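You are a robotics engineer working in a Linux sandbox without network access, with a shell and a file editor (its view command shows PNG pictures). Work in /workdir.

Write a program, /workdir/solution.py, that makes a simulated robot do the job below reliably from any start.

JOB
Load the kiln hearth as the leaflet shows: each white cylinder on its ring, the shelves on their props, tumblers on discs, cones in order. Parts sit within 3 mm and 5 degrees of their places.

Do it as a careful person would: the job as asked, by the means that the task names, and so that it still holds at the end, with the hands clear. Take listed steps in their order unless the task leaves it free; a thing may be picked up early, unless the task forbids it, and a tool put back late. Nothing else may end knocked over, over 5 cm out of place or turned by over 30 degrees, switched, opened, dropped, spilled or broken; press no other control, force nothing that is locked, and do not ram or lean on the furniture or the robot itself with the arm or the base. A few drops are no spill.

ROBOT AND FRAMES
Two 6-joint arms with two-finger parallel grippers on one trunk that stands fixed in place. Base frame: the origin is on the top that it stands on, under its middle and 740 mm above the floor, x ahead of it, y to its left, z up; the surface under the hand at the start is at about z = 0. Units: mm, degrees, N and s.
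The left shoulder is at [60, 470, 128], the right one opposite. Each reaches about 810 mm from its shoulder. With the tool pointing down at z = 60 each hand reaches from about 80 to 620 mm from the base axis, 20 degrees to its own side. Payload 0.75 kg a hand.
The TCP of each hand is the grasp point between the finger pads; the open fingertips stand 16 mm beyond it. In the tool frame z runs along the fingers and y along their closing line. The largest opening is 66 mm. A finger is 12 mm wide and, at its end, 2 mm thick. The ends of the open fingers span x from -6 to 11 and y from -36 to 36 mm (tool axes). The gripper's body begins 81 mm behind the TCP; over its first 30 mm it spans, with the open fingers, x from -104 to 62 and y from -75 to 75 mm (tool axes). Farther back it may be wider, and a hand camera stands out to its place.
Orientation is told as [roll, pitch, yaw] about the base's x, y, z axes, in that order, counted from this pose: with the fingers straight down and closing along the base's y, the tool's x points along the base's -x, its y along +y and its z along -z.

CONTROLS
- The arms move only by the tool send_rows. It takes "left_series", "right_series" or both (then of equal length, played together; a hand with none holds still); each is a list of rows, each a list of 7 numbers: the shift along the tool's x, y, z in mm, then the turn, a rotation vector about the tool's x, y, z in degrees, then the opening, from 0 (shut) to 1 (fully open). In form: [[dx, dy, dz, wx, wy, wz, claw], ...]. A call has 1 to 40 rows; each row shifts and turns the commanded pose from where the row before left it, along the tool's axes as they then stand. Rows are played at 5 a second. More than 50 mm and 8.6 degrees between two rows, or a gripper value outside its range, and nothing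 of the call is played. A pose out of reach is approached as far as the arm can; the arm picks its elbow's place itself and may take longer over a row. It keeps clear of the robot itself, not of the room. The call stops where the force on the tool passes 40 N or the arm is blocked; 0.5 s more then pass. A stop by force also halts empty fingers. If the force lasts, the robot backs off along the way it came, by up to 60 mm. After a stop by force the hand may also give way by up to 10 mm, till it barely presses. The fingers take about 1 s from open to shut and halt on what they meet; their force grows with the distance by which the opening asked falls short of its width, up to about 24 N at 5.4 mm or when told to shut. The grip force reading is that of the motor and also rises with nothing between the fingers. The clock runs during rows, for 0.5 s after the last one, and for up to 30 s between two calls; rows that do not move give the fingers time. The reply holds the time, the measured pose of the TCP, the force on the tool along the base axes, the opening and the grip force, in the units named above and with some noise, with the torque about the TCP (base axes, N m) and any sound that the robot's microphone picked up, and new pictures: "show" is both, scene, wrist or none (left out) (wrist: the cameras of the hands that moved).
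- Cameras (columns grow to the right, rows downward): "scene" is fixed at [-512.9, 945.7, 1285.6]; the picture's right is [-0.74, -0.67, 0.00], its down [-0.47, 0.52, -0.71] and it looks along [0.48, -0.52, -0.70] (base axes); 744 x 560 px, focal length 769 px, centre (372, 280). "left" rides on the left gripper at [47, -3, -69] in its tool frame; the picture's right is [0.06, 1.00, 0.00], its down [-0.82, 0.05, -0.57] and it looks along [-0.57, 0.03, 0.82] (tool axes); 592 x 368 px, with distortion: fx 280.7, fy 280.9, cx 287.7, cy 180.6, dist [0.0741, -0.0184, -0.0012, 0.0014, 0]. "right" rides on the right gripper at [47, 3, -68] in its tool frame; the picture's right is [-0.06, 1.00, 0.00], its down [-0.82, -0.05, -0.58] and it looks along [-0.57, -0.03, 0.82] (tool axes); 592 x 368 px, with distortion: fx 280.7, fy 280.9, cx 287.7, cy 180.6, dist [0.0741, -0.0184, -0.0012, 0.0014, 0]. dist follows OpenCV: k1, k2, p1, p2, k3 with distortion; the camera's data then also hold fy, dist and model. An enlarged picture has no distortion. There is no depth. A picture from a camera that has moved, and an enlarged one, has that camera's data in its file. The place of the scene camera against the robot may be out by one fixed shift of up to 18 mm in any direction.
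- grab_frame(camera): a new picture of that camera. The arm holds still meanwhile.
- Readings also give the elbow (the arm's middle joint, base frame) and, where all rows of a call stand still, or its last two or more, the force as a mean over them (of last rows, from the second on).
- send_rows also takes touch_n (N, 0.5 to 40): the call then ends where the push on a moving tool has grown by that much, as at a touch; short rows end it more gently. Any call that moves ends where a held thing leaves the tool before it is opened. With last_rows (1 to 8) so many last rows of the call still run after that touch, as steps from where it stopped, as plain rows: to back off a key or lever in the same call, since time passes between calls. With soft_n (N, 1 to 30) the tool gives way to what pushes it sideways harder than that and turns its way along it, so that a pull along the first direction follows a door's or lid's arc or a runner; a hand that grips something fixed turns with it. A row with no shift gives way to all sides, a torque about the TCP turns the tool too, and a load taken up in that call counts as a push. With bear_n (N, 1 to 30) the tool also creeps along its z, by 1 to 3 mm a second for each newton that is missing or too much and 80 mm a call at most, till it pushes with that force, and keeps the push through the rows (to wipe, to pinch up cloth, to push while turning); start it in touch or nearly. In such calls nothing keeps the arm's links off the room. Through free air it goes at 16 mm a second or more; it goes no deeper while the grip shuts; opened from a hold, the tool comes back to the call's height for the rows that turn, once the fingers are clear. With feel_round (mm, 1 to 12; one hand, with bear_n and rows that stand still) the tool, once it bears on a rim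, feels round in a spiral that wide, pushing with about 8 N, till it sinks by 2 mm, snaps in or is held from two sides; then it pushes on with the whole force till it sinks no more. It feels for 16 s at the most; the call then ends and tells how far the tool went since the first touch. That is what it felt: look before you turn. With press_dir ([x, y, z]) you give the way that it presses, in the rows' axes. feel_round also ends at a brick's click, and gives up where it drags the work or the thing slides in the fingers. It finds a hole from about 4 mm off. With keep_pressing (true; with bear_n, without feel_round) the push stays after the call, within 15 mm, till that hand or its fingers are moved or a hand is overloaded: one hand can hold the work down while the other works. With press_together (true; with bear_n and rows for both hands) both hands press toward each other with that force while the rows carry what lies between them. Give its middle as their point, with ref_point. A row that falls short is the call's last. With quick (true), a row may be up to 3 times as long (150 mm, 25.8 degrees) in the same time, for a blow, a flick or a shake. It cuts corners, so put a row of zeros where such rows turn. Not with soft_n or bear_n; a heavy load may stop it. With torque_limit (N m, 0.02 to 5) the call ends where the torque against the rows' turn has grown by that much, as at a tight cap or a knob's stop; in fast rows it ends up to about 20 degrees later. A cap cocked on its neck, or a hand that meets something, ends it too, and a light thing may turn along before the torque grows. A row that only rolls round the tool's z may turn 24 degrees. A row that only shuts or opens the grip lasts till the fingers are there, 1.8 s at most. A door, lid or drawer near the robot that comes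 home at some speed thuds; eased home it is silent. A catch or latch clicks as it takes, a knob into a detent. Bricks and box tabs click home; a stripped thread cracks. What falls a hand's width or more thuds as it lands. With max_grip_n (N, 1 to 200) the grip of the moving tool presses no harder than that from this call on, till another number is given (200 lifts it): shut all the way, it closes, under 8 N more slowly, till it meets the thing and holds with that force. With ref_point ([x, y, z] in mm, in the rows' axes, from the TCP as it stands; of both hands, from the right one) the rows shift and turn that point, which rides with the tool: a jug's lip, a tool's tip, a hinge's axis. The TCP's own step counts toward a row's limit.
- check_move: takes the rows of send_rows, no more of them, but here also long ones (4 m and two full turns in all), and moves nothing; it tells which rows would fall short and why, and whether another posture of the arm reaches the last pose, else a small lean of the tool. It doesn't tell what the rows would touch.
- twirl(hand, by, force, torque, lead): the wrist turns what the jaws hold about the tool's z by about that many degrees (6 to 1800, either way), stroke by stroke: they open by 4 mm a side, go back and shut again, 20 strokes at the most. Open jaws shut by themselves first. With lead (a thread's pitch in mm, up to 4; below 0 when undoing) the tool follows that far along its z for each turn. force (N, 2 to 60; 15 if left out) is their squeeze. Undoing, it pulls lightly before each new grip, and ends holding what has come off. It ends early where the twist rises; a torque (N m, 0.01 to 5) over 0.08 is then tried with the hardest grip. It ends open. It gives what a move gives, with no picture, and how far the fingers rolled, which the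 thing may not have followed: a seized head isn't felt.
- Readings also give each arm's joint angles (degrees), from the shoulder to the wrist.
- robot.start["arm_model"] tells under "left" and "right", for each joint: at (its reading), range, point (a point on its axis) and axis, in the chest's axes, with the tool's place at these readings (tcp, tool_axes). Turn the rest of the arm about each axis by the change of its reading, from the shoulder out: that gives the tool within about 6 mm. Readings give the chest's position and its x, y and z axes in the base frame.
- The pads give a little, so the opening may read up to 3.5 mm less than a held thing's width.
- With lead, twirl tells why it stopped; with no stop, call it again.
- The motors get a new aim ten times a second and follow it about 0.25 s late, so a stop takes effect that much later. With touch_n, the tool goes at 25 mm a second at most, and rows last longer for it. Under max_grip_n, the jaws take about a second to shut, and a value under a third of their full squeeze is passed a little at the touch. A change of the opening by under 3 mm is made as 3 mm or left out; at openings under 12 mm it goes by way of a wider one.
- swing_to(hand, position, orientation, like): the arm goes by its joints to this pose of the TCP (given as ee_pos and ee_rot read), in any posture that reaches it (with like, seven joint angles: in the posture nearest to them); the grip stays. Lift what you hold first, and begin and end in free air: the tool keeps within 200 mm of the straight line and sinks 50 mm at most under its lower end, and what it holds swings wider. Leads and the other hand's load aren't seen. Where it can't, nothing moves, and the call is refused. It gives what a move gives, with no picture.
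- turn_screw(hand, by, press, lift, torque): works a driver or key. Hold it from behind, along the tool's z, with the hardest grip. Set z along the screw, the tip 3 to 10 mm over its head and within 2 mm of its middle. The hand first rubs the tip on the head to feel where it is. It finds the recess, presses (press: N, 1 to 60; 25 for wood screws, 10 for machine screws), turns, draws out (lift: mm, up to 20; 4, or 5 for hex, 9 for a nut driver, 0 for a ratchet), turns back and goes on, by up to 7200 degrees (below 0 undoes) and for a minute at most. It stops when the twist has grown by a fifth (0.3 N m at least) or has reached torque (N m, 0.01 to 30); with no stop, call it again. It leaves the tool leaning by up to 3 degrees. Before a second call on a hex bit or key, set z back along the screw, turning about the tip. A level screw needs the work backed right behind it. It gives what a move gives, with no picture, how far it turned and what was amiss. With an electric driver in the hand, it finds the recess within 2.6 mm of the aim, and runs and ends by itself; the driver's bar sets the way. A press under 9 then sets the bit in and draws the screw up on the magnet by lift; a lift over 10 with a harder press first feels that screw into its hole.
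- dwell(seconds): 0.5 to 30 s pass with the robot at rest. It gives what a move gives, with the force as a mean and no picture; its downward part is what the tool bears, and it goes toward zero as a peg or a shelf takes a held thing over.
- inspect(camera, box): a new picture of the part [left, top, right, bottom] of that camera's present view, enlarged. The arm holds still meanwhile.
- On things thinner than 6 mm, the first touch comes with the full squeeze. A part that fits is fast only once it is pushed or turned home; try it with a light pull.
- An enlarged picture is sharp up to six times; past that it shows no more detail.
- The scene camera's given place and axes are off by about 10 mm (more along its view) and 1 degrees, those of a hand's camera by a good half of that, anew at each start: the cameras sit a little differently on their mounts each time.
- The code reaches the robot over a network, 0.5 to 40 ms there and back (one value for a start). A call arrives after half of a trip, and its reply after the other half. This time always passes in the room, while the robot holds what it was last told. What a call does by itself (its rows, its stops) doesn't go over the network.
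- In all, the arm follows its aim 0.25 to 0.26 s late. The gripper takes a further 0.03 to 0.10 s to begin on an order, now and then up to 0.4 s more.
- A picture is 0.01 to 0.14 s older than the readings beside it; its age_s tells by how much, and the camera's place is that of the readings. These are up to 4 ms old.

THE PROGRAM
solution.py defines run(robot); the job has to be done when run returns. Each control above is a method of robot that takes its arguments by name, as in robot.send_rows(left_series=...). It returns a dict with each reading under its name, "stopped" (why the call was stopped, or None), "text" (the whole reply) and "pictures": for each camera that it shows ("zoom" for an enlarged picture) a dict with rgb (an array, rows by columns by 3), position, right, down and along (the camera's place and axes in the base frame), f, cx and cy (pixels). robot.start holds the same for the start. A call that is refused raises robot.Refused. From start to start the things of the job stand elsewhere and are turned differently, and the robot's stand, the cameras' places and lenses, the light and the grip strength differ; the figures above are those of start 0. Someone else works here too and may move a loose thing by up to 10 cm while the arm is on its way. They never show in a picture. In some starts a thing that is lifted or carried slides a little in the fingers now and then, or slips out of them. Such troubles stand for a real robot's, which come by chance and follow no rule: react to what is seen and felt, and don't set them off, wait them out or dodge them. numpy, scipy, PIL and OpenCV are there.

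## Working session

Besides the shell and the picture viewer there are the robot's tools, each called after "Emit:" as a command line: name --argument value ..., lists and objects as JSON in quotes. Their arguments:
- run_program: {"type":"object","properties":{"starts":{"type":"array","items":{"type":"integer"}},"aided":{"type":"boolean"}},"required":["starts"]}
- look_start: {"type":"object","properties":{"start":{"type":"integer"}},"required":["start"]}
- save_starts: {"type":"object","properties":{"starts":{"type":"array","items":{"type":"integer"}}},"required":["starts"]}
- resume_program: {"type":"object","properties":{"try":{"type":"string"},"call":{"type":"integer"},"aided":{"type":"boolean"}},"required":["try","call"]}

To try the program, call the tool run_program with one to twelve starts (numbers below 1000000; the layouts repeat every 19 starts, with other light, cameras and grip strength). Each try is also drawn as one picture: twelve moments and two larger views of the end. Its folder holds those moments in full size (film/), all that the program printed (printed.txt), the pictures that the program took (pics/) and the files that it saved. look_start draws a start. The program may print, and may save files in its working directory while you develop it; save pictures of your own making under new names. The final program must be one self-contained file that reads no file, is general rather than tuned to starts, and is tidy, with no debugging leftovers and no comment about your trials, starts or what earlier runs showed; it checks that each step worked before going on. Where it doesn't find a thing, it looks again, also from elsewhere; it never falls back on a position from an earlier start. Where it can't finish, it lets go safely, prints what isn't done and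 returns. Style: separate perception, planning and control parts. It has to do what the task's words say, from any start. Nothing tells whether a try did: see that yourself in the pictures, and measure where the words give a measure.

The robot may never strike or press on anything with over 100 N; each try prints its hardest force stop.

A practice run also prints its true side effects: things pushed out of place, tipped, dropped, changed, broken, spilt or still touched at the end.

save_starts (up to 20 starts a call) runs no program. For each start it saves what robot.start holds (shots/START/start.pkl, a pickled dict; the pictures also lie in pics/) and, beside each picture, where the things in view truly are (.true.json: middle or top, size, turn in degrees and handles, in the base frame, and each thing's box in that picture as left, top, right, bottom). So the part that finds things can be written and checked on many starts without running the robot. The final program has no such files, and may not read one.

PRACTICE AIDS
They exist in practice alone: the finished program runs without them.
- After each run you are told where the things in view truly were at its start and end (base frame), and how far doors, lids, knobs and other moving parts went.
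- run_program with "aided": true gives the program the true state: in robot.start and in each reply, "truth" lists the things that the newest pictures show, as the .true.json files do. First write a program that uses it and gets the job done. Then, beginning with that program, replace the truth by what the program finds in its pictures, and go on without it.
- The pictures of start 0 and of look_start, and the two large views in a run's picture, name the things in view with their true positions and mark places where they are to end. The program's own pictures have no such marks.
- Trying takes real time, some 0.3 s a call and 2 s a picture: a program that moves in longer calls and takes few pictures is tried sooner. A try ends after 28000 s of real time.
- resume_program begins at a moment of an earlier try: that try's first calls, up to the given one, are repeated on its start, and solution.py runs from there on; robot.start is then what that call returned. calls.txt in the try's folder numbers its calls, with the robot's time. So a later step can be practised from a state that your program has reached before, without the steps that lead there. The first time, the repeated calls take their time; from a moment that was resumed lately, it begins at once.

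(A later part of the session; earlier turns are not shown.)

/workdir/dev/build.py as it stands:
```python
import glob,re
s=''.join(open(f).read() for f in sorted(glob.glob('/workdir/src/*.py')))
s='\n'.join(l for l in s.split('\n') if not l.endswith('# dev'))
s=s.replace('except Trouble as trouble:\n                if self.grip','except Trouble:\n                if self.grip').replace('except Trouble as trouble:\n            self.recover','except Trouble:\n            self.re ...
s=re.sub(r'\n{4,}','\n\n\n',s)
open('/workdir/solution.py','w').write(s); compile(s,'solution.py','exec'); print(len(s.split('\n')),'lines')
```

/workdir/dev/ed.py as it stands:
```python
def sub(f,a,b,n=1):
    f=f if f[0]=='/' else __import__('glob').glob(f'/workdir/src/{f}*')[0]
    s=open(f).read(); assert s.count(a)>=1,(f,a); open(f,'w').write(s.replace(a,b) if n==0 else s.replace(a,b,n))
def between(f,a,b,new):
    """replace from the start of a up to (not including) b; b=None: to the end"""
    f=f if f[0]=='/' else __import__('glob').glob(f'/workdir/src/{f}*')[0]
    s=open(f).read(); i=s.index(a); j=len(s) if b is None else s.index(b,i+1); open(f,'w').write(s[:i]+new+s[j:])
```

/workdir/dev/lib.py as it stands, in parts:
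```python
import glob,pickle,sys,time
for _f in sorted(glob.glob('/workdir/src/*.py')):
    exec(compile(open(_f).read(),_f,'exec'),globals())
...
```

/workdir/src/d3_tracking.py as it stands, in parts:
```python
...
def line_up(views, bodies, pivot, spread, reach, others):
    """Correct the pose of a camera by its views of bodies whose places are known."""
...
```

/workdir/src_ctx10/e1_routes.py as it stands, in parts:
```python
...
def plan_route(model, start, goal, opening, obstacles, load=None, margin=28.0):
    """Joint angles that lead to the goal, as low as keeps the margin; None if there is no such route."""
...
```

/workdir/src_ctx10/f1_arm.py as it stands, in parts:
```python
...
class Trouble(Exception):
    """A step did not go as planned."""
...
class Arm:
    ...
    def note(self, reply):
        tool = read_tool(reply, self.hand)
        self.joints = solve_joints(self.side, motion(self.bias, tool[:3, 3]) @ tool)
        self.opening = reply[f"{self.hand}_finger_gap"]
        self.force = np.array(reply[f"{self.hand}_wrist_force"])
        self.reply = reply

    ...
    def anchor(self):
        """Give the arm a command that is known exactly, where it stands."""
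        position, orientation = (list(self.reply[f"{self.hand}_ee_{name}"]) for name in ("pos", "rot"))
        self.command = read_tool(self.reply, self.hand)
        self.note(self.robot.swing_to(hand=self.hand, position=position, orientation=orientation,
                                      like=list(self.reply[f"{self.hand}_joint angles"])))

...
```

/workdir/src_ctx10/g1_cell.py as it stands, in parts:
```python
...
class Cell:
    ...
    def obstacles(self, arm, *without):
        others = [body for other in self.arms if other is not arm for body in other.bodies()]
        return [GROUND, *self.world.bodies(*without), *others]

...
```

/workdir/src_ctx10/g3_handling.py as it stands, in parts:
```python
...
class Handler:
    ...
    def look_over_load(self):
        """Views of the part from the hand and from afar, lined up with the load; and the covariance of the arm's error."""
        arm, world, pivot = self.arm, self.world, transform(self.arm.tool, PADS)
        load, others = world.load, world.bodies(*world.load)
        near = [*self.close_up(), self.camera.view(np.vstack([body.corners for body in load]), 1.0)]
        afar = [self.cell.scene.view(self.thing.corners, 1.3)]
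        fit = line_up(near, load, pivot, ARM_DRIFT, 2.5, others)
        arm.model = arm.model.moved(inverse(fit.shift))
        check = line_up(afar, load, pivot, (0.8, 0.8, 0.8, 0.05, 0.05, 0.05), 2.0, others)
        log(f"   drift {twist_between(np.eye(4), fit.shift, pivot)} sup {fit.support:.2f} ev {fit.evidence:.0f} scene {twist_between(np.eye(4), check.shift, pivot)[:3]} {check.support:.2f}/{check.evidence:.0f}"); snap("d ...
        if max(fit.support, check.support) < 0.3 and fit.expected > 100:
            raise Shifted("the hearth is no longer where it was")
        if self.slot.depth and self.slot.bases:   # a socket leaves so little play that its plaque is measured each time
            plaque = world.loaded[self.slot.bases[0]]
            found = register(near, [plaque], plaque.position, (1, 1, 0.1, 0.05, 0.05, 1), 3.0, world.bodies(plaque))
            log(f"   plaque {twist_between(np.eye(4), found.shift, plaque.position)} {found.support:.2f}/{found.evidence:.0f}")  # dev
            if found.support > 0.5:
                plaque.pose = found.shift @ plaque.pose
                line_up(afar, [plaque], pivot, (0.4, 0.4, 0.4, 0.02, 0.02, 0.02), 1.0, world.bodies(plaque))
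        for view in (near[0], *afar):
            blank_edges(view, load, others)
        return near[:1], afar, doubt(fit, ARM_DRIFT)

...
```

```bash
cd /workdir; cat src/e1_routes.py src/f1_arm.py src/g1_cell.py
```

```text
# ======================================================================================================
# Planning: clearances, routes and viewpoints
# ======================================================================================================

def clearance(shape, poses, obstacles, limit=40.0):
    """For each pose of the shape, its least distance to the obstacles, up to the limit."""
    least = np.full(len(poses), float(limit))
    for solid in shape.solids:
        centres = transform_each(poses, solid.centre[None])[:, 0]
        for body in obstacles:
            frame = inverse(body.pose)
            for other in body.shape.solids:
                near = other.distance(transform(frame, centres)) - solid.radius < least
                if near.any():
                    points = transform_each(frame @ poses[near], solid.surface)
                    least[near] = np.minimum(least[near], other.distance(points).min(1))
    return least


def arm_clearance(model, joints, opening, obstacles, load=None, limit=40.0):
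    """For rows of joint angles, the least distance to the obstacles of the arm and of its load (a body in its tool)."""
    frames = model.frames(joints)
    moving = arm_bodies(frames, opening)
    if load is not None:
        moving.append(Body(load.shape, frames[:, 6] @ load.pose))
    upper_arm, rest = moving[0], moving[1:]
    gaps = [clearance(upper_arm.shape, upper_arm.pose, [body for body in obstacles if body not in STAND], limit)]
    gaps += [clearance(body.shape, body.pose, obstacles, limit) for body in rest]
    return np.min(gaps + [clearance(body.shape, body.pose, GUARDS, limit) + 10 for body in rest[3:]], axis=0).clip(max=limit)


def paced(side, path, stride):
    """A path of joint angles cut into rows of about the stride (mm), shorter ones at its start and end."""
    fine = np.vstack([np.linspace(a, b, int(np.abs(b - a).max() / 2) + 2) for a, b in zip(path, path[1:])])
    tools = link_frames(side, fine)[:, 6]
    shift = np.linalg.norm(np.diff(tools[:, :3, 3], axis=0), axis=1)
    swing = np.linalg.norm(np.diff(tools[:, :3, :3], axis=0), axis=(1, 2)) * np.degrees(0.5 ** 0.5)
    done = np.concatenate([[0], np.cumsum(np.maximum(shift, 5.5 * swing) + 1e-6)])
    count = int(done[-1] / stride + min(2.0, done[-1] / 6)) + 1
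    strides = np.minimum(np.minimum(np.arange(1, count + 1) / 2.5, np.arange(count, 0, -1) / 3), 1)
    marks = np.cumsum(strides) / strides.sum() * done[-1]
    return np.column_stack([np.interp(marks, done, column) for column in fine.T])


def raised(joints, angle):
    """The posture with the arm swung up at its shoulder and the tool pointing much as before."""
    change = angle * np.array([0, -1, 0, 0, np.cos(np.radians(joints[3])), 0])
    return np.clip(joints + change, np.minimum(USABLE_JOINTS[0], joints), np.maximum(USABLE_JOINTS[1], joints))


def upright(joints):
    """The posture with the elbow over the shoulder and the hand held high, free to swing round."""
    return np.array([joints[0], -10, 75, 0, 110, joints[5]])


def plan_route(model, start, goal, opening, obstacles, load=None, margin=28.0):
    """Joint angles that lead to the goal, as low as keeps the margin; None if there is no such route."""
    angles = sorted(itertools.product((0, 7, 15, 26, 40), repeat=2), key=lambda pair: sum(pair) + max(pair))
    routes = [np.array([start, raised(start, up), raised(goal, down), goal]) for up, down in angles]
    routes += [np.array([start, raised(start, up), upright(start), upright(goal), raised(goal, down), goal])
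               for up, down in angles[:9]]
    for wanted in (margin, 0.5 * margin):
        for corners in routes:
            path = np.vstack([start, paced(model.side, corners, 22.0)])
            gaps = arm_clearance(model, path, opening, obstacles, load, wanted + 1)
            gone = np.concatenate([[0], np.cumsum(np.linalg.norm(np.diff(model.tool(path)[:, :3, 3], axis=0), axis=1))])
            needed = np.minimum(np.minimum(gaps[0] + 0.08 * gone, gaps[-1] + 0.08 * (gone[-1] - gone)) - 2, wanted)
            if np.all(gaps >= needed):
                return corners[1:]
    return None


def travel(start, goals):
    """How long the way from one posture to others is, in degrees of the large joints."""
    return np.linalg.norm((goals - start) * [1, 1, 0.8, 0.5, 0.5, 0.35], axis=-1)


def viewpoints(model, target, distances, slants):
    """The postures in which the hand's camera is aimed at the target; slants count from the vertical."""
    cameras = []
    for slant, bearing, spin in itertools.product(slants, range(0, 360, 30), range(0, 360, 30)):
        rotation = turn(Z * bearing) @ turn(Y * (180 + slant)) @ turn(Z * spin)
        cameras += [make_pose(rotation, target - distance * rotation[:, 2]) for distance in distances]
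    joints = model.joints(np.array(cameras) @ inverse(model.mount))
    return joints[(joint_room(joints) > 6) & (np.abs(joints[:, 3]) < 80)]


def hidden(model, posture, points, eye):
    """Which of the points an arm in a posture hides from an eye."""
    return np.any([body.hides(points, eye, 5.0) for body in arm_bodies(model.frames(posture), WIDEST)], axis=0)


def parking_posture(model, obstacles, eye, watched):
    """The folded posture that hides the least of some sets of points from an eye."""
    shares = np.array([sum(hidden(model, posture, points, eye).mean() for points in watched) for posture in PARKS])
    risks = np.maximum(40 - arm_clearance(model, PARKS, WIDEST, obstacles), 0)
    return PARKS[(400 * shares + 3 * risks + np.arange(len(PARKS))).argmin()]


def calibration_postures(model, target, start, obstacles, count, random):
    """Postures that together tell the most about the arm's errors, in an order that keeps the way short."""
    joints = viewpoints(model, target, (270, 340, 430, 540), (8, 25, 40, 55))
    joints = joints[random.permutation(len(joints))[:500]]
    joints = joints[arm_clearance(model, joints, WIDEST, obstacles) >= 40]
    cameras = model.camera(joints)
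    weights = 300 / np.linalg.norm(cameras[:, :3, 3] - target, axis=1)[:, None, None] / np.repeat([0.3, 0.12], 3)
    effects = []
    for errors in model.errors + 0.01 * np.diag(ArmModel.SPREAD):
        change = ArmModel(model.side, model.given_mount, errors).camera(joints) @ np.linalg.inv(cameras)
        shifts = transform_each(change, target[None])[:, 0] - target
        effects.append(100 * np.hstack([shifts, turn_vector(change[:, :3, :3])]))
    effects = np.stack(effects, 1) * weights
    gains, known, chosen = effects @ np.swapaxes(effects, 1, 2), np.eye(len(ArmModel.SPREAD)), []
    for _ in range(min(count, len(joints))):
        best = np.linalg.slogdet(known + gains)[1].argmax()
        known, gains[best] = known + gains[best], 0
        chosen.append(joints[best])
    ordered = [start]
    while chosen:
        ordered.append(chosen.pop(travel(ordered[-1], np.array(chosen)).argmin()))
    return ordered[1:]


# ======================================================================================================
# Control: one arm
# ======================================================================================================

class Trouble(Exception):
    """A step did not go as planned."""


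class Lost(Trouble):
    """A part is not where it should be; it is likely near a spot."""

    def __init__(self, message, near):
        super().__init__(message)
        self.near = near


class Shifted(Trouble):
    """The hearth is not where it should be."""


def read_tool(reply, hand):
    rotation = Rotation.from_euler("xyz", reply[f"{hand}_ee_rot"], degrees=True).as_matrix()
    return make_pose(rotation @ np.diag([-1.0, 1.0, -1.0]), reply[f"{hand}_ee_pos"])


def rows_between(start, end):
    """Shifts and turns, along the tool's axes and within a row's limits, that lead from one pose to another."""
    twist = twist_between(start, end)
    count = int(max(np.linalg.norm(twist[:3]) / 48, np.linalg.norm(twist[3:]) / 8.3)) + 1
    poses = [blend(start, end, i / count) for i in range(count + 1)]
    steps = [inverse(a) @ b for a, b in zip(poses, poses[1:])]
    return [[*step[:3, 3].tolist(), *turn_vector(step[:3, :3]).tolist()] for step in steps]


class Arm:
    """An arm's readings and motions.

    Each joint sags under its command and stops short of it by its friction. So the command leads by the sag
    and, while the joint is to turn, by the friction's band. Both are learnt from every free motion.
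    """

    BAND = np.array([0.1, 0.9, 0.4, 0.07, 0.1, 0.1])
    NEGLIGIBLE = np.array([0.05, 0.08, 0.12, 0.08, 0.08, 0.2])

    def __init__(self, robot, hand):
        self.robot, self.hand, self.side = robot, hand, SIDES[hand]
        self.command = read_tool(robot.start, hand)
        mount, drawn = inverse(self.command) @ camera_pose(robot.start["pictures"][hand]), CAMERA_PLACE * [1, self.side, 1]
        if np.linalg.norm(mount[:3, 3] - drawn) < 3:   # the difference is only the reading's error
            mount[:3, 3] = drawn
        self.model = ArmModel(self.side, mount)
        self.sag, self.band = np.array([0, -1.0, -0.35, 0, -0.1, 0]), self.BAND
        self.asked_opening, self.bias = WIDEST, np.zeros(6)
        self.note(robot.start)

    def note_camera(self, picture):
        """The camera's pose is the finer reading; the tool's readings are made to agree with it."""
        tool = camera_pose(picture) @ inverse(self.model.given_mount)
        self.joints, self.bias = solve_joints(self.side, tool), twist_between(read_tool(self.reply, self.hand), tool)

    def note(self, reply):
        tool = read_tool(reply, self.hand)
        self.joints = solve_joints(self.side, motion(self.bias, tool[:3, 3]) @ tool)
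        self.opening = reply[f"{self.hand}_finger_gap"]
        self.force = np.array(reply[f"{self.hand}_wrist_force"])
        self.reply = reply

    @property
    def tool(self):
        return self.model.tool(self.joints)

    @property
    def holding(self):
        return self.asked_opening == 0 and self.opening > 1.5

    def bodies(self):
        return arm_bodies(self.model.frames(self.joints), self.opening)

    def send(self, rows, **options):
        """Play rows; after a stop the command is where the tool stands."""
        for first in range(0, len(rows), 40):
            series = [[*row, self.asked_opening / WIDEST] for row in rows[first:first + 40]]
            reply = self.robot.send_rows(**{f"{self.hand}_series": series}, show="none", **options)
            self.note(reply)
            if reply["stopped"] or "short" in reply["text"]:
                self.command = read_tool(reply, self.hand)
                log("STOP", reply["text"])  # dev
                raise Trouble(f"the {self.hand} arm stopped: {reply['stopped'] or 'a row fell short'}")

    def play(self, waypoints, free=True):
        """Lead the joints through the waypoints, one for each row, and leave them at rest within their bands."""
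        trail = np.vstack([[self.joints] * 3, waypoints])
        ways = np.clip((trail[3:] - trail[:-3]) / self.NEGLIGIBLE, -1, 1) ** 3
        leads = np.vstack([ways, ways[-1], np.zeros(6)]) * self.band + self.sag
        rows = []
        for command in link_frames(self.side, np.vstack([waypoints, [waypoints[-1]] * 2]) + leads)[:, 6]:
            rows += rows_between(self.command, command)
            self.command = command
        self.send(rows)
        trace(self, trail, ways, free)  # dev
        if free:
            short, far = waypoints[-1] - self.joints, np.abs(trail[-1] - trail[0]).max() > 12
            self.sag = self.sag + (0.9 if far else 0.45) * np.abs(ways[-1]) * short
            self.band = np.clip(self.band + (not far) * 0.15 * ways[-1] * short, 0.5 * self.BAND, 1.6 * self.BAND)

    def follow(self, path, stride=40.0, free=True):
        """Go along a path of joint angles."""
        self.play(paced(self.side, np.vstack([self.joints, path]), stride), free)

    def glide(self, tool, stride=8.0, free=True):
        """Go in a straight line to a pose of the tool."""
        path = self.model.joints(straight_line(self.tool, tool))
        if np.isnan(path).any():
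            raise Trouble(f"the {self.hand} arm can't reach that far")
        self.follow(path[1:], stride, free)

    def back_off(self, shift):
        """Go by a shift, or by as much of it as can be reached."""
        path = self.model.joints(straight_line(self.tool, shifted(self.tool, shift)))[1:]
        path = path[np.cumsum(np.isnan(path[:, 0])) == 0]
        if len(path):
            self.follow(path, 10.0, free=False)

    def settle(self, tool, within=0.6):
        """Bring the tool, which is already near, precisely to a pose; give up rather than push ever harder."""
        made_up = 0.0
        for _ in range(7):
            miss = np.linalg.norm(twist_between(self.tool, tool) * [1, 1, 0.7, 0.8, 0.8, 0.8])
            if miss < within or made_up > 9:
                break
            self.glide(tool, 5.0)
            within, made_up = 1.12 * within, made_up + miss
        log(f"   settled after {_}", twist_between(tool, self.tool))  # dev

    def anchor(self):
        """Give the arm a command that is known exactly, where it stands."""
        position, orientation = (list(self.reply[f"{self.hand}_ee_{name}"]) for name in ("pos", "rot"))
        self.command = read_tool(self.reply, self.hand)
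        self.note(self.robot.swing_to(hand=self.hand, position=position, orientation=orientation,
                                      like=list(self.reply[f"{self.hand}_joint angles"])))

    def set_fingers(self, opening, force=FIRM):
        """Open or shut the fingers while the arm holds still."""
        self.asked_opening = float(np.clip(opening, 0, WIDEST))
        self.send([[0.0] * 6] * 3, max_grip_n=float(force))


# ======================================================================================================
# Control: both arms among the things on the table
# ======================================================================================================

class Cell:
    def __init__(self, robot):
        self.world = World()
        self.arms = [Arm(robot, hand) for hand in SIDES]
        self.cameras = {arm: WristCamera(robot, arm) for arm in self.arms}
        self.scene = SceneCamera(robot, self.arms)

    def obstacles(self, arm, *without):
        others = [body for other in self.arms if other is not arm for body in other.bodies()]
        return [GROUND, *self.world.bodies(*without), *others]

    def go(self, arm, goal, held=None):
        """Take an arm, and the part that it holds, round everything known to a posture."""
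        load = held and Body(held.shape, inverse(arm.tool) @ held.pose)
        opening = max(arm.opening, arm.asked_opening)
        route = plan_route(arm.model, arm.joints, goal, opening, self.obstacles(arm, held), load)
        if route is None:
            raise Trouble(f"the {arm.hand} arm has no free way")
        try:
            arm.follow(route, 28.0 if held else 42.0)
        finally:
            if held:
                held.pose = arm.tool @ load.pose

    def park(self, arm, watched=None):
        """Fold an arm away, if it can be, where it hides the least of the hearth or of some points from the scene camera."""
        middle = WORKTOP[0] if self.world.hearth is None else self.world.hearth.position[:2]
        watched = watched or [level_grid(middle, 130, 170, 25) + height * Z for height in (40, 200)]
        posture = parking_posture(arm.model, self.obstacles(arm), self.scene.pose[:3, 3], watched)
        for _ in range(2):
            if travel(arm.joints, posture) > 8:
                with contextlib.suppress(Trouble):
                    self.go(arm, posture)

    def make_way(self, arm):
        for other in self.arms:
            if other is not arm and travel(other.joints, PARKS).min() > 8:
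                self.park(other)
```

```bash
cd /workdir; cat src/c_vision.py src/d1_calibration.py; cat dev/full_stub.py dev/sum.py
```

```text
# ======================================================================================================
# Perception: pictures and the fitting of models to their edges
# ======================================================================================================

FAINT_EDGE = 0.022     # change of colour per pixel, as a share of the brightness, at which an edge begins to count
TENSOR_UNIT = np.float32(2e-6)
EDGE_ERROR = 0.9       # pixels; generous, since the errors of neighbouring samples are alike


def camera_pose(picture):
    left, _, right = np.linalg.svd(np.column_stack([picture["right"], picture["down"], picture["along"]]))
    return make_pose(left @ right, picture["position"])


def sample(image, pixels):
    """The image's values at rows of pixels."""
    return cv2.remap(image, pixels.astype(np.float32), None, cv2.INTER_LINEAR, borderMode=cv2.BORDER_CONSTANT)


class View:
    """An undistorted picture with its camera's pose and the robot's own bodies that may block it."""

    def __init__(self, picture, pose, blockers=(), neutral=(0.0, 0.0)):
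        self.rgb = np.asarray(picture["rgb"], np.uint8)
        self.focal = float(picture["f"])
        self.centre = np.array([picture["cx"], picture["cy"]]) - 0.5
        self.size = np.array(self.rgb.shape[1::-1])
        self.pose = pose
        self.blockers = list(blockers)
        self.neutral = np.array(neutral)
        colour = cv2.GaussianBlur(self.rgb.astype(np.float32), (0, 0), 0.8)
        self.grey = cv2.cvtColor(colour, cv2.COLOR_RGB2GRAY).astype(np.uint8)
        level = 8 * (cv2.blur(self.grey.astype(np.float32), (7, 7)) + 40)[..., None]
        dx, dy = (cv2.Sobel(colour, cv2.CV_32F, *order) / level for order in ((1, 0), (0, 1)))
        tensor = cv2.GaussianBlur(np.dstack([dot(dx, dx), dot(dx, dy), dot(dy, dy)]), (0, 0), 0.8)
        largest = np.maximum(np.maximum(tensor[..., :1], tensor[..., 2:]) / TENSOR_UNIT / 32000, 1)
        self.tensor = np.round(tensor / TENSOR_UNIT / largest).astype(np.int16)
        self.blanked = np.zeros_like(self.grey)
        self.charts = {}

    @property
    def eye(self):
        return self.pose[:3, 3]

    def move(self, pose):
        """Correct a hand camera's pose; the fingers go along."""
        shift, self.pose = pose @ inverse(self.pose), pose
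        self.blockers = [Body(body.shape, shift @ body.pose) for body in self.blockers]

    @cached_property
    def clear(self):
        """A coarse map of the picture: 1 where the robot does not block it."""
        columns, rows = (np.linspace(0, size, size // 6, endpoint=False) + 3 for size in self.size)
        pixels = np.stack(np.meshgrid(columns, rows), -1)
        ground = self.on_level(pixels.reshape(-1, 2), 0.0)
        blocked = np.any([body.hides(ground, self.eye, 1.5) for body in self.blockers] + [ground[:, 0] > 1e4], axis=0)
        return (~blocked).reshape(pixels.shape[:2]).astype(np.float32)

    def project(self, points):
        """Pixels and depths of points."""
        local = (points - self.eye) @ self.pose[:3, :3]
        return self.focal * local[..., :2] / np.maximum(local[..., 2:], 1.0) + self.centre, local[..., 2]

    def rays(self, pixels):
        flat = (np.asarray(pixels, float) - self.centre) / self.focal
        return np.concatenate([flat, np.ones_like(flat[..., :1])], -1) @ self.pose[:3, :3].T

    def on_level(self, pixels, z):
        rays = self.rays(pixels)
        return self.eye + rays * ((z - self.eye[2]) / np.minimum(rays[..., 2:], -1e-3))

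    def contains(self, points, border=3):
        pixels, depth = self.project(points)
        return (depth > 20) & np.all((pixels > border) & (pixels < self.size - 1 - border), axis=-1)

    def open_to(self, points, others):
        """Like sees, but quick and rough for many points near the table."""
        seen = self.contains(points)
        cells = (self.project(points[seen])[0] / self.size * self.clear.shape[::-1]).astype(int)
        seen[seen] = self.clear[cells[:, 1], cells[:, 0]] > 0
        for body in others:
            seen[seen] = ~body.hides(points[seen], self.eye, 0.0)
        return seen

    def sees(self, points, others=(), margin=1.0):
        seen = self.contains(points)
        for body in [*self.blockers, *others]:
            if seen.any():
                seen[seen] = ~body.hides(points[seen] + 2.5 * margin * unit(self.eye - points[seen]), self.eye, margin)
        return seen

    def tints(self, points):
        """The colours at points in the picture, whatever their brightness and the camera's cast; NaN in glare."""
        columns, rows = np.round(self.project(points)[0]).astype(int).T
        rgb = sum(self.rgb[rows + i, columns + j].astype(np.float32) for i in (-1, 1) for j in (-1, 1))
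        logs = np.log(rgb / 4 + 8)
        return np.where(rgb[:, 1:2] > 4 * 232, np.nan, logs[:, [0, 2]] - logs[:, [1]] - self.neutral)

    def edge_normals(self, points, tangents):
        """Pixels of edge points, the edges' normals in the picture, and the pixels moved per mm of shift."""
        pixels, depth = self.project(points)
        step = unit(self.project(points + 0.1 * tangents)[0] - pixels)
        normals = step[..., ::-1] * [1, -1]
        inward = -dot(normals, pixels - self.centre)[..., None] / self.focal
        gain = np.concatenate([normals, inward], -1) * (self.focal / np.maximum(depth, 1.0))[..., None]
        return pixels, normals, gain @ self.pose[:3, :3].T

    def edge_strength(self, pixels, normals):
        """How strongly the colour changes along the normals (and not across them) at rows of pixels."""
        nx, ny = normals[:, :1], normals[:, 1:]
        xx, xy, yy = np.moveaxis(sample(self.tensor, pixels) * TENSOR_UNIT, -1, 0)
        across = nx * nx * xx + 2 * nx * ny * xy + ny * ny * yy
        return np.sqrt(np.maximum(4 * across - 3 * (xx + yy), 0))


@dataclass
class Edges:
    """Edge samples in the base frame."""
    points: np.ndarray
    tangents: np.ndarray
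    bright: np.ndarray
    splits: np.ndarray
    weights: np.ndarray


def visible_edges(view, bodies, others=(), shift=np.eye(4)):
    """The edge samples of the bodies, moved by the shift, that the view shows."""
    moved = [Body(body.shape, shift @ body.pose) for body in bodies]
    found = []
    for body in moved:
        eye = transform(inverse(body.pose), view.eye)
        points, *directions, weights = body.shape.edges_seen_from(eye)
        keep = (weights > 0) & view.contains(transform(body.pose, points))
        if len(body.shape.solids) > 1 and keep.any():
            lifted = points[keep] + 0.5 * unit(eye - points[keep])
            keep[keep] = ~np.any([solid.blocks(lifted, eye, -0.8) for solid in body.shape.solids], axis=0)
        if keep.any():
            keep[keep] = view.sees(transform(body.pose, points[keep]), [*others, *(b for b in moved if b is not body)])
        found.append([transform(body.pose, points[keep]), *(d[keep] @ body.pose[:3, :3].T for d in directions),
                      weights[keep]])
    return Edges(*(np.concatenate(column) for column in zip(*found)))


def blank_edges(view, bodies, others):
    """Blank the edges of known bodies in a view, lest they be taken for those of a part in front of them."""
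    for body in bodies:
        edges = visible_edges(view, [body], [other for other in [*bodies, *others] if other is not body])
        if len(edges.points):
            ends = edges.points[:, None] + edges.tangents[:, None] * [[-0.55], [0.55]] * body.shape.spacing
            pixels, depth = view.project(ends)
            width = int(max(4.0, (0.8 + edges.splits.any()) * view.focal / depth.mean()))
            cv2.polylines(view.blanked, list(np.round(8 * pixels).astype(np.int32)), False, 1, width, shift=3)


def match_edges(view, edges, shift, reach):
    """For each sample: the pixels to the likeliest picture edge within the reach (mm), how sure it is, and its weight."""
    points, rotation = transform(shift, edges.points), shift[:3, :3]
    pixels, normals, gain = view.edge_normals(points, edges.tangents @ rotation.T)
    spread = np.clip(0.5 * reach * np.linalg.norm(gain, axis=1), 1.0, 30.0)[:, None]
    span = int(2 * spread.max()) + 2
    offsets = np.arange(-span, span + 1.0)
    rows = pixels[:, None] + offsets[:, None] * normals[:, None]
    splits = dot(gain, edges.splits @ rotation.T)[:, None]
    if splits.any():
        pair = sum(view.edge_strength(rows + side * (splits * normals)[:, None], normals) for side in (1, -1))
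        strength = pair / (1 + np.exp(-0.5 * splits ** 2))
    else:
        strength = view.edge_strength(rows, normals)
    brighter = np.sign(dot(gain, edges.bright @ rotation.T))[:, None]
    before, middle, after = strength[:, :-2], strength[:, 1:-1], strength[:, 2:]
    peaks = (middle > before) & (middle >= after) & (np.abs(offsets[1:-1]) < 2 * spread + 1)
    grey = sample(view.grey, rows).astype(float)
    free = sample(view.blanked, rows) == 0
    peaks &= (brighter * (grey[:, 2:] - grey[:, :-2]) >= 0) & free[:, 1:-1]
    rating = peaks * middle ** 0.7 * np.exp(-0.5 * (offsets[1:-1] / spread) ** 2)
    best = np.arange(len(points)), rating.argmax(1)
    curve = np.minimum(before[best] - 2 * middle[best] + after[best], -1e-9)
    distance = offsets[1:-1][best[1]] + np.clip(0.5 * (before[best] - after[best]) / curve, -0.5, 0.5)
    sure = peaks[best] * middle[best] ** 2 / (middle[best] ** 2 + FAINT_EDGE ** 2)
    return points, gain, distance, sure, spread[:, 0], edges.weights * free[:, span]


@dataclass
class Fit:
    """The motion that brings models onto the pictures, and how well the pictures bear it out."""
    shift: np.ndarray
    pivot: np.ndarray
    information: np.ndarray
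    evidence: float   # the weight of the edge samples that were found in the pictures
    expected: float   # the weight of those that should show

    @property
    def support(self):
        return self.evidence / max(self.expected, 1e-6)

    @property
    def merit(self):
        """The evidence for the models, less that against them."""
        return self.evidence - 0.35 * self.expected


def register(views, bodies, pivot, spread, reach, others=(), start=np.eye(4), play=0.2):
    """Find the rigid motion of the bodies that best lays their edges on those in the views.

    The spread says how far the motion may be expected to go: six standard deviations or their covariance.
    The play says by how many mm the views and the models may disagree.
    """
    spread = np.asarray(spread, float)
    prior = np.diag(spread ** -2.0) if spread.ndim == 1 else np.linalg.inv(spread)
    twist = twist_between(np.eye(4), start, pivot)
    reaches = [reach * 0.6 ** i for i in range(12) if reach * 0.6 ** i > 3 * play] + [3 * play, 2.5 * play]
    for stage, reach in enumerate(reaches):
        shift = motion(twist, pivot)
        if stage in (0, len(reaches) // 2):
            seen = [(view, visible_edges(view, bodies, others, shift)) for view in views]
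            seen, seen_at = [(view, edges) for view, edges in seen if len(edges.points)], inverse(shift)
        if not seen:
            return Fit(start, pivot, np.zeros((6, 6)), 0.0, 0.0)
        matches = [match_edges(view, edges, shift @ seen_at, reach) for view, edges in seen]
        points, gain, distance, sure, width, weights = (np.concatenate(column) for column in zip(*matches))
        jacobian = np.hstack([gain, np.radians(cross(points - pivot - twist[:3], gain))])
        noise = np.maximum(EDGE_ERROR, play * np.linalg.norm(gain, axis=1))
        step = np.zeros(6)
        for narrowing in (1.5, 0.8, 0.6, 0.5):
            miss = (distance - jacobian @ step) / np.maximum(narrowing * width, 0.7)
            trust = weights * sure / (1 + miss ** 2) ** 2 / noise ** 2
            information = jacobian.T @ (jacobian * trust[:, None])
            step = np.linalg.solve(information + prior, jacobian.T @ (trust * distance) - prior @ twist)
        twist = np.concatenate([twist[:3] + step[:3], turn_vector(turn(step[3:]) @ turn(twist[3:]))])
    agree = weights * sure * np.exp(-0.5 * ((distance - jacobian @ step) / (1.2 * noise)) ** 2)
    return Fit(motion(twist, pivot), pivot, information, agree.sum(), weights.sum())


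DIRECTIONS = 12


def edge_chart(view, cell):
    """Per edge direction and cell of pixels: how far the picture speaks for (+) or against (-) an edge there."""
    if "powers" not in view.charts:
        angles = np.arange(DIRECTIONS) * np.pi / DIRECTIONS
        mixes = np.column_stack([8 * np.cos(angles) ** 2 - 7, 8 * np.sin(2 * angles), 8 * np.sin(angles) ** 2 - 7])
        view.charts["powers"] = [cv2.transform(view.tensor, mix[None]) for mix in mixes]
    if cell not in view.charts:
        layers = []
        for power in view.charts["powers"]:
            power = cv2.dilate(power, np.ones((cell, cell), np.uint8), anchor=(0, 0))[::cell, ::cell]
            power = np.maximum(power, 0) * TENSOR_UNIT
            layer = power / (power + FAINT_EDGE ** 2)
            layer = np.maximum(layer, 0.6 * cv2.dilate(layer, np.ones((3, 3), np.uint8)))
            layers.append(layer - 0.6 * cv2.blur(layer, (11, 11)) - 0.2)
        chart = np.array(layers)
        chart *= 100 * cv2.resize(view.clear, chart.shape[:0:-1], interpolation=cv2.INTER_AREA)
        view.charts[cell] = np.pad(np.round(chart).astype(np.int8), ((0, 0), (1, 1), (1, 1)))
    return view.charts[cell]


def rate_poses(view, shape, poses, offsets, step):
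    """The evidence in one view for the shape at each pose (rows) moved by each offset (columns)."""
    rotations, positions = poses[:, :3, :3], poses[:, :3, 3]
    depth = view.project(positions.mean(0))[1]
    if depth < 40:
        return np.zeros((len(poses), len(offsets)))
    cell = int(np.clip(round(step * view.focal / depth), 2, 24))
    chart = edge_chart(view, cell)
    eyes = np.einsum("kji,kj->ki", rotations, view.eye - positions)
    points, tangents, _, _, weights = shape.edges_seen_from(eyes)
    strongest = np.argsort(-weights, axis=1, kind="stable")[:, :int((weights > 0).sum(1).max())]
    weights = np.take_along_axis(weights, strongest, 1).astype(np.float32)
    points = np.take_along_axis(points, strongest[..., None], 1) @ rotations.transpose(0, 2, 1) + positions[:, None]
    normals = view.edge_normals(points, tangents[strongest] @ rotations.transpose(0, 2, 1))[1]
    layer = np.round(np.arctan2(normals[..., 1], normals[..., 0]) / np.pi * DIRECTIONS).astype(np.int32) % DIRECTIONS
    local = ((points - view.eye) @ view.pose[:3, :3]).astype(np.float32)
    moves = (offsets @ view.pose[:3, :3]).astype(np.float32)
    origin = ((view.centre + 0.5) / cell + 1).astype(np.float32)
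    _, height, width = chart.shape
    ratings = np.empty((len(poses), len(offsets)))
    batch = max(1, 100000 // (len(offsets) * local.shape[1]))
    for first in range(0, len(poses), batch):
        rows = slice(first, first + batch)
        x, y, z = (local[rows, None, :, i] + moves[:, i, None] for i in range(3))
        scale = np.float32(view.focal / cell) / np.maximum(z, 10)
        column = np.clip(x * scale + origin[0], 0, width - 1).astype(np.int32)
        row = np.clip(y * scale + origin[1], 0, height - 1).astype(np.int32)
        found = chart.ravel()[(layer[rows, None] * height + row) * width + column]
        ratings[rows] = (found.astype(np.float32) @ weights[rows, :, None])[..., 0] / 100
    return ratings


# ======================================================================================================
# Perception: the cameras, and their calibration on the hearth
# ======================================================================================================

class Camera:
    """Takes enlarged pictures, which are free of distortion, around given points."""

    def __init__(self, robot, name):
        self.robot, self.name = robot, name
        picture = robot.start["pictures"][name]
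        self.size = np.array(picture["rgb"].shape[1::-1], float)
        self.focal, self.centre = picture["f"], np.array([picture["cx"], picture["cy"]])
        self.radial = picture.get("dist", (0, 0))[:2]
        self.neutral = np.zeros(2)

    def box_around(self, points, padding):
        local = transform(inverse(self.pose), points)
        flat = np.clip(local[:, :2] / np.maximum(local[:, 2:], 1), -1.2, 1.2)
        square = dot(flat, flat)[:, None]
        pixels = self.centre + self.focal * flat * (1 + self.radial[0] * square + self.radial[1] * square ** 2)
        pixels = np.clip(pixels, 0, self.size)
        share = np.clip(((np.ptp(pixels, axis=0) * padding + 10) / self.size).max(), 1 / 6, 1)
        corner = np.clip((pixels.min(0) + pixels.max(0) - share * self.size) / 2, 0, (1 - share) * self.size)
        return np.concatenate([corner, corner + share * self.size])

    def picture(self, box):
        return self.robot.inspect(camera=self.name, box=[int(round(v)) for v in box])["pictures"]["zoom"]

    def view(self, points, padding=1.1):
        return self.view_of_box(self.box_around(points, padding))

    def tiles(self, split):
        """The whole picture as split x split enlarged views."""
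        size = self.size / split
        return [self.view_of_box([*size * (i, j), *size * (i + 1, j + 1)]) for i in range(split) for j in range(split)]


class SceneCamera(Camera):
    def __init__(self, robot, arms):
        super().__init__(robot, "scene")
        self.arms = arms
        self.given = self.pose = camera_pose(robot.start["pictures"]["scene"])

    def view_of_box(self, box):
        picture = self.picture(box)
        blockers = STAND + [body for arm in self.arms for body in arm.bodies()]
        return View(picture, self.pose @ inverse(self.given) @ camera_pose(picture), blockers, self.neutral)


class WristCamera(Camera):
    def __init__(self, robot, arm):
        super().__init__(robot, arm.hand)
        self.arm = arm

    @property
    def pose(self):
        return self.arm.model.camera(self.arm.joints)

    def view_of_box(self, box):
        arm, picture = self.arm, self.picture(box)
        arm.note_camera(picture)
        fingers = [Body(solids_shape(*body.shape.solids[:2]), body.pose) for body in arm.bodies()[-2:]]
        return View(picture, self.pose, fingers + STAND, self.neutral)


def level_grid(centre, half_x, half_y, step):
    xs, ys = ((np.arange(-int(half / step), int(half / step) + 1) + round(middle / step)) * step
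              for middle, half in zip(centre, (half_x, half_y)))
    return np.stack(np.meshgrid(xs, ys, [0.0]), -1).reshape(-1, 3)


def best_ratings(ratings, offsets, count, apart):
    """Row and column of the best ratings whose offsets lie apart from each other."""
    rows, best = ratings.argmax(0), ratings.max(0)
    chosen = []
    while len(chosen) < count and best.max() > 0:
        column = best.argmax()
        chosen.append((rows[column], column))
        best = np.where(np.linalg.norm(offsets - offsets[column], axis=1) < apart, -1, best)
    return chosen


def find_hearth(view, others=()):
    """Look all over the middle of the table; returns the hearth's pose as the view has it, and its support."""
    centre, step = np.array([340.0, 0, 0]), 8.0
    poses = np.array([flat_pose(*centre, yaw) for yaw in np.arange(-40, 41, 4)])
    offsets = level_grid((0, 0), 220, 300, step)
    ratings = rate_poses(view, HEARTH.thinned(260), poses, offsets, step)
    found = [(np.eye(4), 0.0)]
    for row, column in best_ratings(ratings, offsets, 6, 14):
        pose = shifted(poses[row], offsets[column])
        fit = register([view], [Body(HEARTH, pose)], pose[:3, 3], (20, 20, 15, 2, 2, 4), 9, others)
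        found.append((fit.shift @ pose, fit.support * min(1.0, fit.evidence / 200)))
    return max(found, key=lambda entry: entry[1])


@dataclass
class Sighting:
    """Where a camera was in the hearth's frame, and the whitening of that measure's error about the hearth."""
    camera: np.ndarray
    whitening: np.ndarray
    joints: np.ndarray = None


def sight_hearth(view, hearth, others=()):
    """Measure the camera against the hearth; the view's own pose may be off by several degrees."""
    sweep = itertools.product(np.arange(-8, 8.1), np.arange(-8, 8.1), (-6, -3, 0, 3, 6))
    shifts = np.array([motion(np.concatenate([[0, 0, 0], view.pose[:3, :3] @ v]), view.eye) for v in sweep])
    step = np.linalg.norm(view.eye - hearth.position) * np.radians(0.9)
    ratings = rate_poses(view, hearth.shape.thinned(300), shifts @ hearth.pose, np.zeros((1, 3)), step)[:, 0]

    def best_from(starts, reach):
        return max((register([view], [hearth], hearth.position, (40, 40, 40, 5, 5, 5), reach, others, start)
                    for start in starts), key=lambda f: f.evidence)

    fit = best_from(shifts[np.argsort(-ratings)[:4]], 1.6 * step)
    if fit.evidence > 100:   # a slightly wrong tilt can fit nearly as well as the right one
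        covariance = np.linalg.inv(fit.information)
        tilts = [sign * covariance[axis] / covariance[axis, axis] ** 0.5 for axis in (3, 4) for sign in (12, -12)]
        fit = best_from([fit.shift, *(motion(tilt, hearth.position) @ fit.shift for tilt in tilts)], 0.1 * step)
    if fit.support < 0.55 or fit.evidence < 200:
        return None
    covariance = np.linalg.inv(fit.information) + np.diag([0.15] * 3 + [0.05] * 3) ** 2
    return Sighting(inverse(fit.shift @ hearth.pose) @ view.pose, np.linalg.cholesky(np.linalg.inv(covariance)).T)


def calibrate(models, sightings, hearth_pose):
    """The arm models and the hearth's level pose that explain each arm's sightings best."""
    level = np.array([*hearth_pose[:2, 3], yaw_of(hearth_pose)])
    spread = np.concatenate([ArmModel.SPREAD] * len(models) + [[60, 60, 6]])

    def unpack(values):
        errors = np.split(values[:-3] * spread[:-3], len(models))
        x, y, yaw = level + values[-3:] * spread[-3:]
        return [ArmModel(m.side, m.given_mount, e) for m, e in zip(models, errors)], flat_pose(x, y, 0, yaw)

    def misses(values):
        trial_models, hearth = unpack(values)
        rows = []
        for model, seen in zip(trial_models, sightings):
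            cameras = model.camera(np.reshape([s.joints for s in seen], (-1, 6)))
            rows += [s.whitening @ twist_between(camera, hearth @ s.camera, hearth[:3, 3])
                     for camera, s in zip(cameras, seen)]
        return np.array(rows)

    values = np.concatenate([m.errors for m in models] + [np.zeros(3)]) / spread
    trust = np.ones((sum(map(len, sightings)), 1))
    for power in (0.5, 0.5, 0.5, 1, 1):
        now = misses(values)
        jacobian = np.array([((misses(values + 1e-3 * axis) - now) * 1e3 * trust).ravel()
                             for axis in np.eye(len(values))]).T
        step = np.linalg.solve(jacobian.T @ jacobian + np.eye(len(values)),
                               -jacobian.T @ (now * trust).ravel() - values)
        values = values + step
        trust = (1 + (misses(values) ** 2).mean(1, keepdims=True) / 4) ** -power
    return unpack(values)


def place_scene_camera(camera, sighting, hearth):
    """The scene camera's pose, from its sighting of the hearth and from where it is said to be."""
    seen = hearth.pose @ sighting.camera

    def misses(twist):
        pose = motion(twist, camera.given[:3, 3]) @ camera.given
        return np.concatenate([sighting.whitening @ twist_between(pose, seen, hearth.position),
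                               twist / [15, 15, 15, 1.2, 1.2, 1.2]])

    return motion(least_squares(misses, np.zeros(6), diff_step=1e-4).x, camera.given[:3, 3]) @ camera.given
import sys; sys.path.insert(0,'/workdir/dev')
from live import *
def run(robot):
    job=begin(robot)
    try:
        if job.world.table is None: job.prepare()
        job.work()
    except Exception:
        log(traceback.format_exc()); print(traceback.format_exc()[-200:])
    job.withdraw()
    log('END',len(job.world.loaded),f"t={max(x.reply['time_s'] for x in job.cell.arms):.0f} cpu={time.process_time():.0f} mem={resource.getrusage(0).ru_maxrss//1000}")
    print('loaded',len(job.world.loaded))
import sys,re,glob
for d in sorted(sum((glob.glob(f'/workdir/runs/{a}*') for a in sys.argv[1:]),[])):
    out=[];n=0
    try: L=open(d+'/log.txt').read().split('\n')
    except: continue
    for l in L:
        m=re.match(r'\[(\d+)\] ?(.*)',l)
        if not m:
            if 'Error' in l or 'lib.Trouble' in l: out.append('!! '+l[:100])
            continue
        n,t=m[1],m[2]
        ab=lambda s:''.join(w[0] for w in s.split()[:-1])+s.split()[-1][:4]
        if q:=re.match(r'(.*?): (.*?) at (\[.*?\]) by (\w+) tilt (\d+) skew (\S+) cost (\S+) final (\w+) to (.*)',t):
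            own=q[1].endswith(q[2]); 
            out.append(f'|{n} {ab(q[1])}'+('' if own else f'[{ab(q[2])}]')+f' {q[4][0].upper()}{q[5]}'+(f's{q[6]}' if q[6]!='0' else '')+(f' c{float(q[7]):.0f}' if float(q[7])>12 else '')+('' if q[8]=='True' else ' relay'))
        elif q:=re.match(r'RESULT .*? (\S+) mm (\S+) deg',t): out.append(f'={q[1]}/{q[2]}')
        elif re.match(r'TROUBLE|FAULT|END|NOTE',t): out.append(f'<{n} '+re.sub(r'the |TROUBLE |; the comm.*|stopped in row \d+ \(\w+ hand\): ','',t)[:70]+'>')
        elif t.startswith('   at goal'): out.append('.')
    s=' '.join(out).replace(' . =','='); print(d.split('/')[-1],s[:int(__import__('os').environ.get('N',1500))],'\n')
```

```bash
cd /workdir/dev; python - <<'EOF'
from ed import *
sub('f1','''            reply = self.robot.send_rows(**{f"{self.hand}_series": series}, show="none", **options)
            self.note(reply)
''','''            try:
                reply = self.robot.send_rows(**{f"{self.hand}_series": series}, show="none", **options)
            except self.robot.Refused as refusal:
                self.anchor()
                raise Trouble(f"the {self.hand} arm refused a motion") from refusal
            self.note(reply)
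''')
sub('f1','''        self.note(self.robot.swing_to(hand=self.hand, position=position, orientation=orientation,
                                      like=list(self.reply[f"{self.hand}_joint angles"])))
''','''        with contextlib.suppress(self.robot.Refused):
            self.note(self.robot.swing_to(hand=self.hand, position=position, orientation=orientation,
                                          like=list(self.reply[f"{self.hand}_joint angles"])))
''')
sub('g1','''        route = plan_route(arm.model, arm.joints, goal, opening, self.obstacles(arm, held), load)
''','''        if np.isnan(goal).any():
            raise Trouble(f"the {arm.hand} arm can't reach that far")
        route = plan_route(arm.model, arm.joints, goal, opening, self.obstacles(arm, held), load)
''')
sub('g3','''        check = line_up(afar, load, pivot, (0.8, 0.8, 0.8, 0.05, 0.05, 0.05), 2.0, others)''','''        check = line_up(afar, load, pivot, (0.8, 0.8, 0.8, 0.05, 0.05, 0.05), 2.0, others)''')
EOF
python build.py; cd ..; awk 'length>125' solution.py | wc -l;  awk 'length>132' solution.py; python -m pyflakes solution.py 2>&1 | head; grep -n "log(\|snap(\|trace(\|checkpoint\|as trouble" solution.py
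```

```text
2980 lines
13
        showing = np.where(crease, np.where(is_round, np.minimum(0.5 / (radius[:, 0] + 1e-6), 1), 1.0), np.clip(np.maximum(a, b) / 0.06, 0, 1))
        centred = Body(thing.shape, motion(np.append(centring, across * self.transfer.skew), transform(arm.tool, PADS)) @ thing.pose)
        return angle < 3 * slack and (across < 2 * slack and height < 0.4 * depth if depth else across < slack and height < 3 * slack)
python3.13: No module named pyflakes
568:    tint: tuple            # log(red / green) and log(blue / green), less those of the grey table
791:        logs = np.log(rgb / 4 + 8)
2870:        except Trouble as trouble:
2942:        except Trouble as trouble:
2975:    except (Trouble, robot.Refused) as trouble:
```

```bash
cd /workdir/dev; cat > build.py <<'EOF'
import glob,re,ast
s=''.join(open(f).read() for f in sorted(glob.glob('/workdir/src/*.py')))
L=[l for l in s.split('\n') if not l.endswith('# dev')]
for h in ast.walk(ast.parse('\n'.join(L))):
    if isinstance(h,ast.ExceptHandler) and h.name and not any(isinstance(n,ast.Name) and n.id==h.name for b in h.body for n in ast.walk(b)):
        L[h.lineno-1]=L[h.lineno-1].replace(f' as {h.name}:',':')
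s=re.sub(r'\n{4,}','\n\n\n','\n'.join(L))
open('/workdir/solution.py','w').write(s); T=ast.parse(s); print(len(s.split('\n')),'lines')
# lint: names stored but never read
loads={n.id for n in ast.walk(T) if isinstance(n,ast.Name) and isinstance(n.ctx,ast.Load)}|{n.attr for n in ast.walk(T) if isinstance(n,ast.Attribute) and isinstance(n.ctx,ast.Load)}
for f in ast.walk(T):
    if isinstance(f,(ast.FunctionDef,ast.ClassDef)) and f.name not in loads and not f.name.startswith('__') and f.name!='run': print('unused def',f.name)
    if isinstance(f,ast.FunctionDef):
        ld={n.id for n in ast.walk(f) if isinstance(n,ast.Name) and isinstance(n.ctx,ast.Load)}
        for n in {n.id for n in ast.walk(f) if isinstance(n,ast.Name) and isinstance(n.ctx,ast.Store)}|{a.arg for a in f.args.args}:
            if n not in ld and n not in ('_','self'): print('unused',f.name,n)
    if isinstance(f,ast.Attribute) and isinstance(f.ctx,ast.Store) and f.attr not in loads: print('unused attr',f.attr)
for n in T.body:
    if isinstance(n,ast.Assign):
        for t in ast.walk(n.targets[0]):
            if isinstance(t,ast.Name) and t.id not in loads: print('unused global',t.id)
    if isinstance(n,(ast.Import,ast.ImportFrom)):
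        for a in n.names:
            if (a.asname or a.name) not in loads: print('unused import',a.name)
print('long lines',sum(len(l)>120 for l in s.split('\n')))
EOF
python build.py
```

```text
2980 lines
unused views_of_load fit
long lines 36
```

```bash
cd /workdir; grep -nE '^.{121,}$' src/*.py | grep -v '# dev$' | cut -c5-
```

```text
a_geometry.py:260:        showing = np.where(crease, np.where(is_round, np.minimum(0.5 / (radius[:, 0] + 1e-6), 1), 1.0), np.clip(np.maximum(a, b) / 0.06, 0, 1))
a_geometry.py:315:        nearest = eye + (middle - eye) * np.clip((centre - eye) @ (middle - eye) / (dot(middle - eye, middle - eye) + 1), 0, 1)
b1_robot.py:18:PARKS = np.array([[waist, lean, bend, 0, 105, 0] for lean, bend in ((-45, 115), (-25, 95)) for waist in (0, 20, -20, 40)], float)
b2_things.py:100:        grid = np.array(list(itertools.product(*np.linspace(self.shape.corners.min(0), self.shape.corners.max(0), 24).T)))
b2_things.py:161:        return min(angle_between(-(pose @ thing.kind.symmetries)[:, 2, :3], down).min() for down in thing.kind.rests[:2])
c_vision.py:158:    """For each sample: the pixels to the likeliest picture edge within the reach (mm), how sure it is, and its weight."""
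d2_finder.py:224:            rivals = [examine(views, twin, [*others, *plain], 3.0) for twin in twins(first.part) if first.fit.support > 0.35]
d3_tracking.py:136:        fits += [fit_from(np.append(np.zeros(3), roll * thing.pose[:3, 2]), (2, 2, 2, 6, 6, 6), 3.0) for roll in (0, 30, -30)]
d3_tracking.py:165:        fit = register(views, [Body(thing.shape, pose)], thing.position, (5, 5, sink, lean, lean, 8), reach, others, play=0.25)
d3_tracking.py:172:    trials = [(thing.pose, 4.0, 1.0, lean, 0.02), (thing.pose, reach, 1.0, lean, 0.05), (thing.pose, reach, 3.0, 6.0, 0.14)]
d3_tracking.py:194:    """Measure a loaded part anew, if the views show enough of it; returns its error, which is infinite if it is gone."""
e1_routes.py:31:    return np.min(gaps + [clearance(body.shape, body.pose, GUARDS, limit) + 10 for body in rest[3:]], axis=0).clip(max=limit)
e2_grasps.py:116:        tools = shifted(self.tools, -lifts[:, None] * self.tools[:, :3, 2]) @ motion(np.array([0, 0, 0, angle, 0, 0]), PADS)
e2_grasps.py:147:        fans += [grasp_fan(np.array([radius(z) / 4, 0, z]), side * X, 1.5 * radius(z), cost) for z, cost in ((6, 0), (16, 1))]
e2_grasps.py:150:        fans += [from_lying(0, side * X, 60.0, 1.3, FIRM), from_lying(-8, side * Y, 3 ** 0.5 * radius(-8) - 2, 1.8, GENTLE)]
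e2_grasps.py:197:    station, symmetry, grasp, tools, joints, reach = (a[reach > 1.5] for a in (station, symmetry, grasp, tools, joints, reach))
e3_transfers.py:127:        picks, tools, skews = (np.array(column) for column in zip(*(pick_costs(arm, thing, relief) for arm in self.arms)))
e3_transfers.py:146:                best = min(best, cheapest(picks + stations + onward[:, None, None], relays, False), key=lambda t: t.cost)
e3_transfers.py:155:        free = (relief.room(shifted(poses, 3 * Z), points) > 3) & (relief.height(poses[:, :3, 3]) == relief.height(thing.position))
e3_transfers.py:156:        lifts = np.min([station_costs(arm.model, kind, poses, grasps[~gentle], relief)[0].min(1) for arm in self.arms], axis=0)
e3_transfers.py:160:            on_way = station_costs(arm.model, kind, poses, grasps, relief)[0] + np.where(free[:, None] & gentle, 0, np.inf)
e3_transfers.py:164:            plans.append(Transfer(thing, arm, grasps[grasp], tools[grasp], skews[grasp], poses[goal], False, totals.min()))
e3_transfers.py:195:        there = [thing for thing in self.world.loose if overlap(part(slot.kind, shifted(place.pose, 2 * Z)), thing, -3.0)]
f1_arm.py:50:        mount, drawn = inverse(self.command) @ camera_pose(robot.start["pictures"][hand]), CAMERA_PLACE * [1, self.side, 1]
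g1_cell.py:34:        """Fold an arm away, if it can be, where it hides the least of the hearth or of some points from the scene camera."""
g2_survey.py:66:            if min(map(len, sightings.values())) >= 8 and np.linalg.norm(moved[:2]) < 2 and np.linalg.norm(moved[3:]) < 1:
g2_survey.py:105:                                        for view in self.look_from_above(arm, np.array([x, y * arm.side, 20.0]), 380, shuffle)]
g2_survey.py:128:        found = find_fixtures(views, [(shape, world.hearth.position + offset) for shape, offset in wanted], world.hearth)
g2_survey.py:142:        views = [view for shuffle in (0, 150) for view in self.look_from_above(arm, near * [1, 1, 0] + 30 * Z, 340, shuffle)]
g3_handling.py:9:IN_HAND = (1.2, 0.3, 1.2, 0.5, 1.0, 0.7)             # how well a part's place in the fingers is known, along the tool's axes
g3_handling.py:90:        centred = Body(thing.shape, motion(np.append(centring, across * self.transfer.skew), transform(arm.tool, PADS)) @ thing.pose)
g3_handling.py:136:        """Views of the part from the hand and from afar, lined up with the load; and the covariance of the arm's error."""
g3_handling.py:193:        return angle < 3 * slack and (across < 2 * slack and height < 0.4 * depth if depth else across < slack and height < 3 * slack)
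g3_handling.py:217:        """Set the part down at one of the goals, let go once it is seen to be there, and see where it has come to rest."""
g3_handling.py:257:            goals = self.origin[None] if downs is None else relay_poses(thing.kind, relief, self.world.table, thing.position, downs)
h_job.py:50:        free = [slot for slot, thing in self.world.loaded.items() if not slot.depth and self.planner.topmost(thing) is thing]
```

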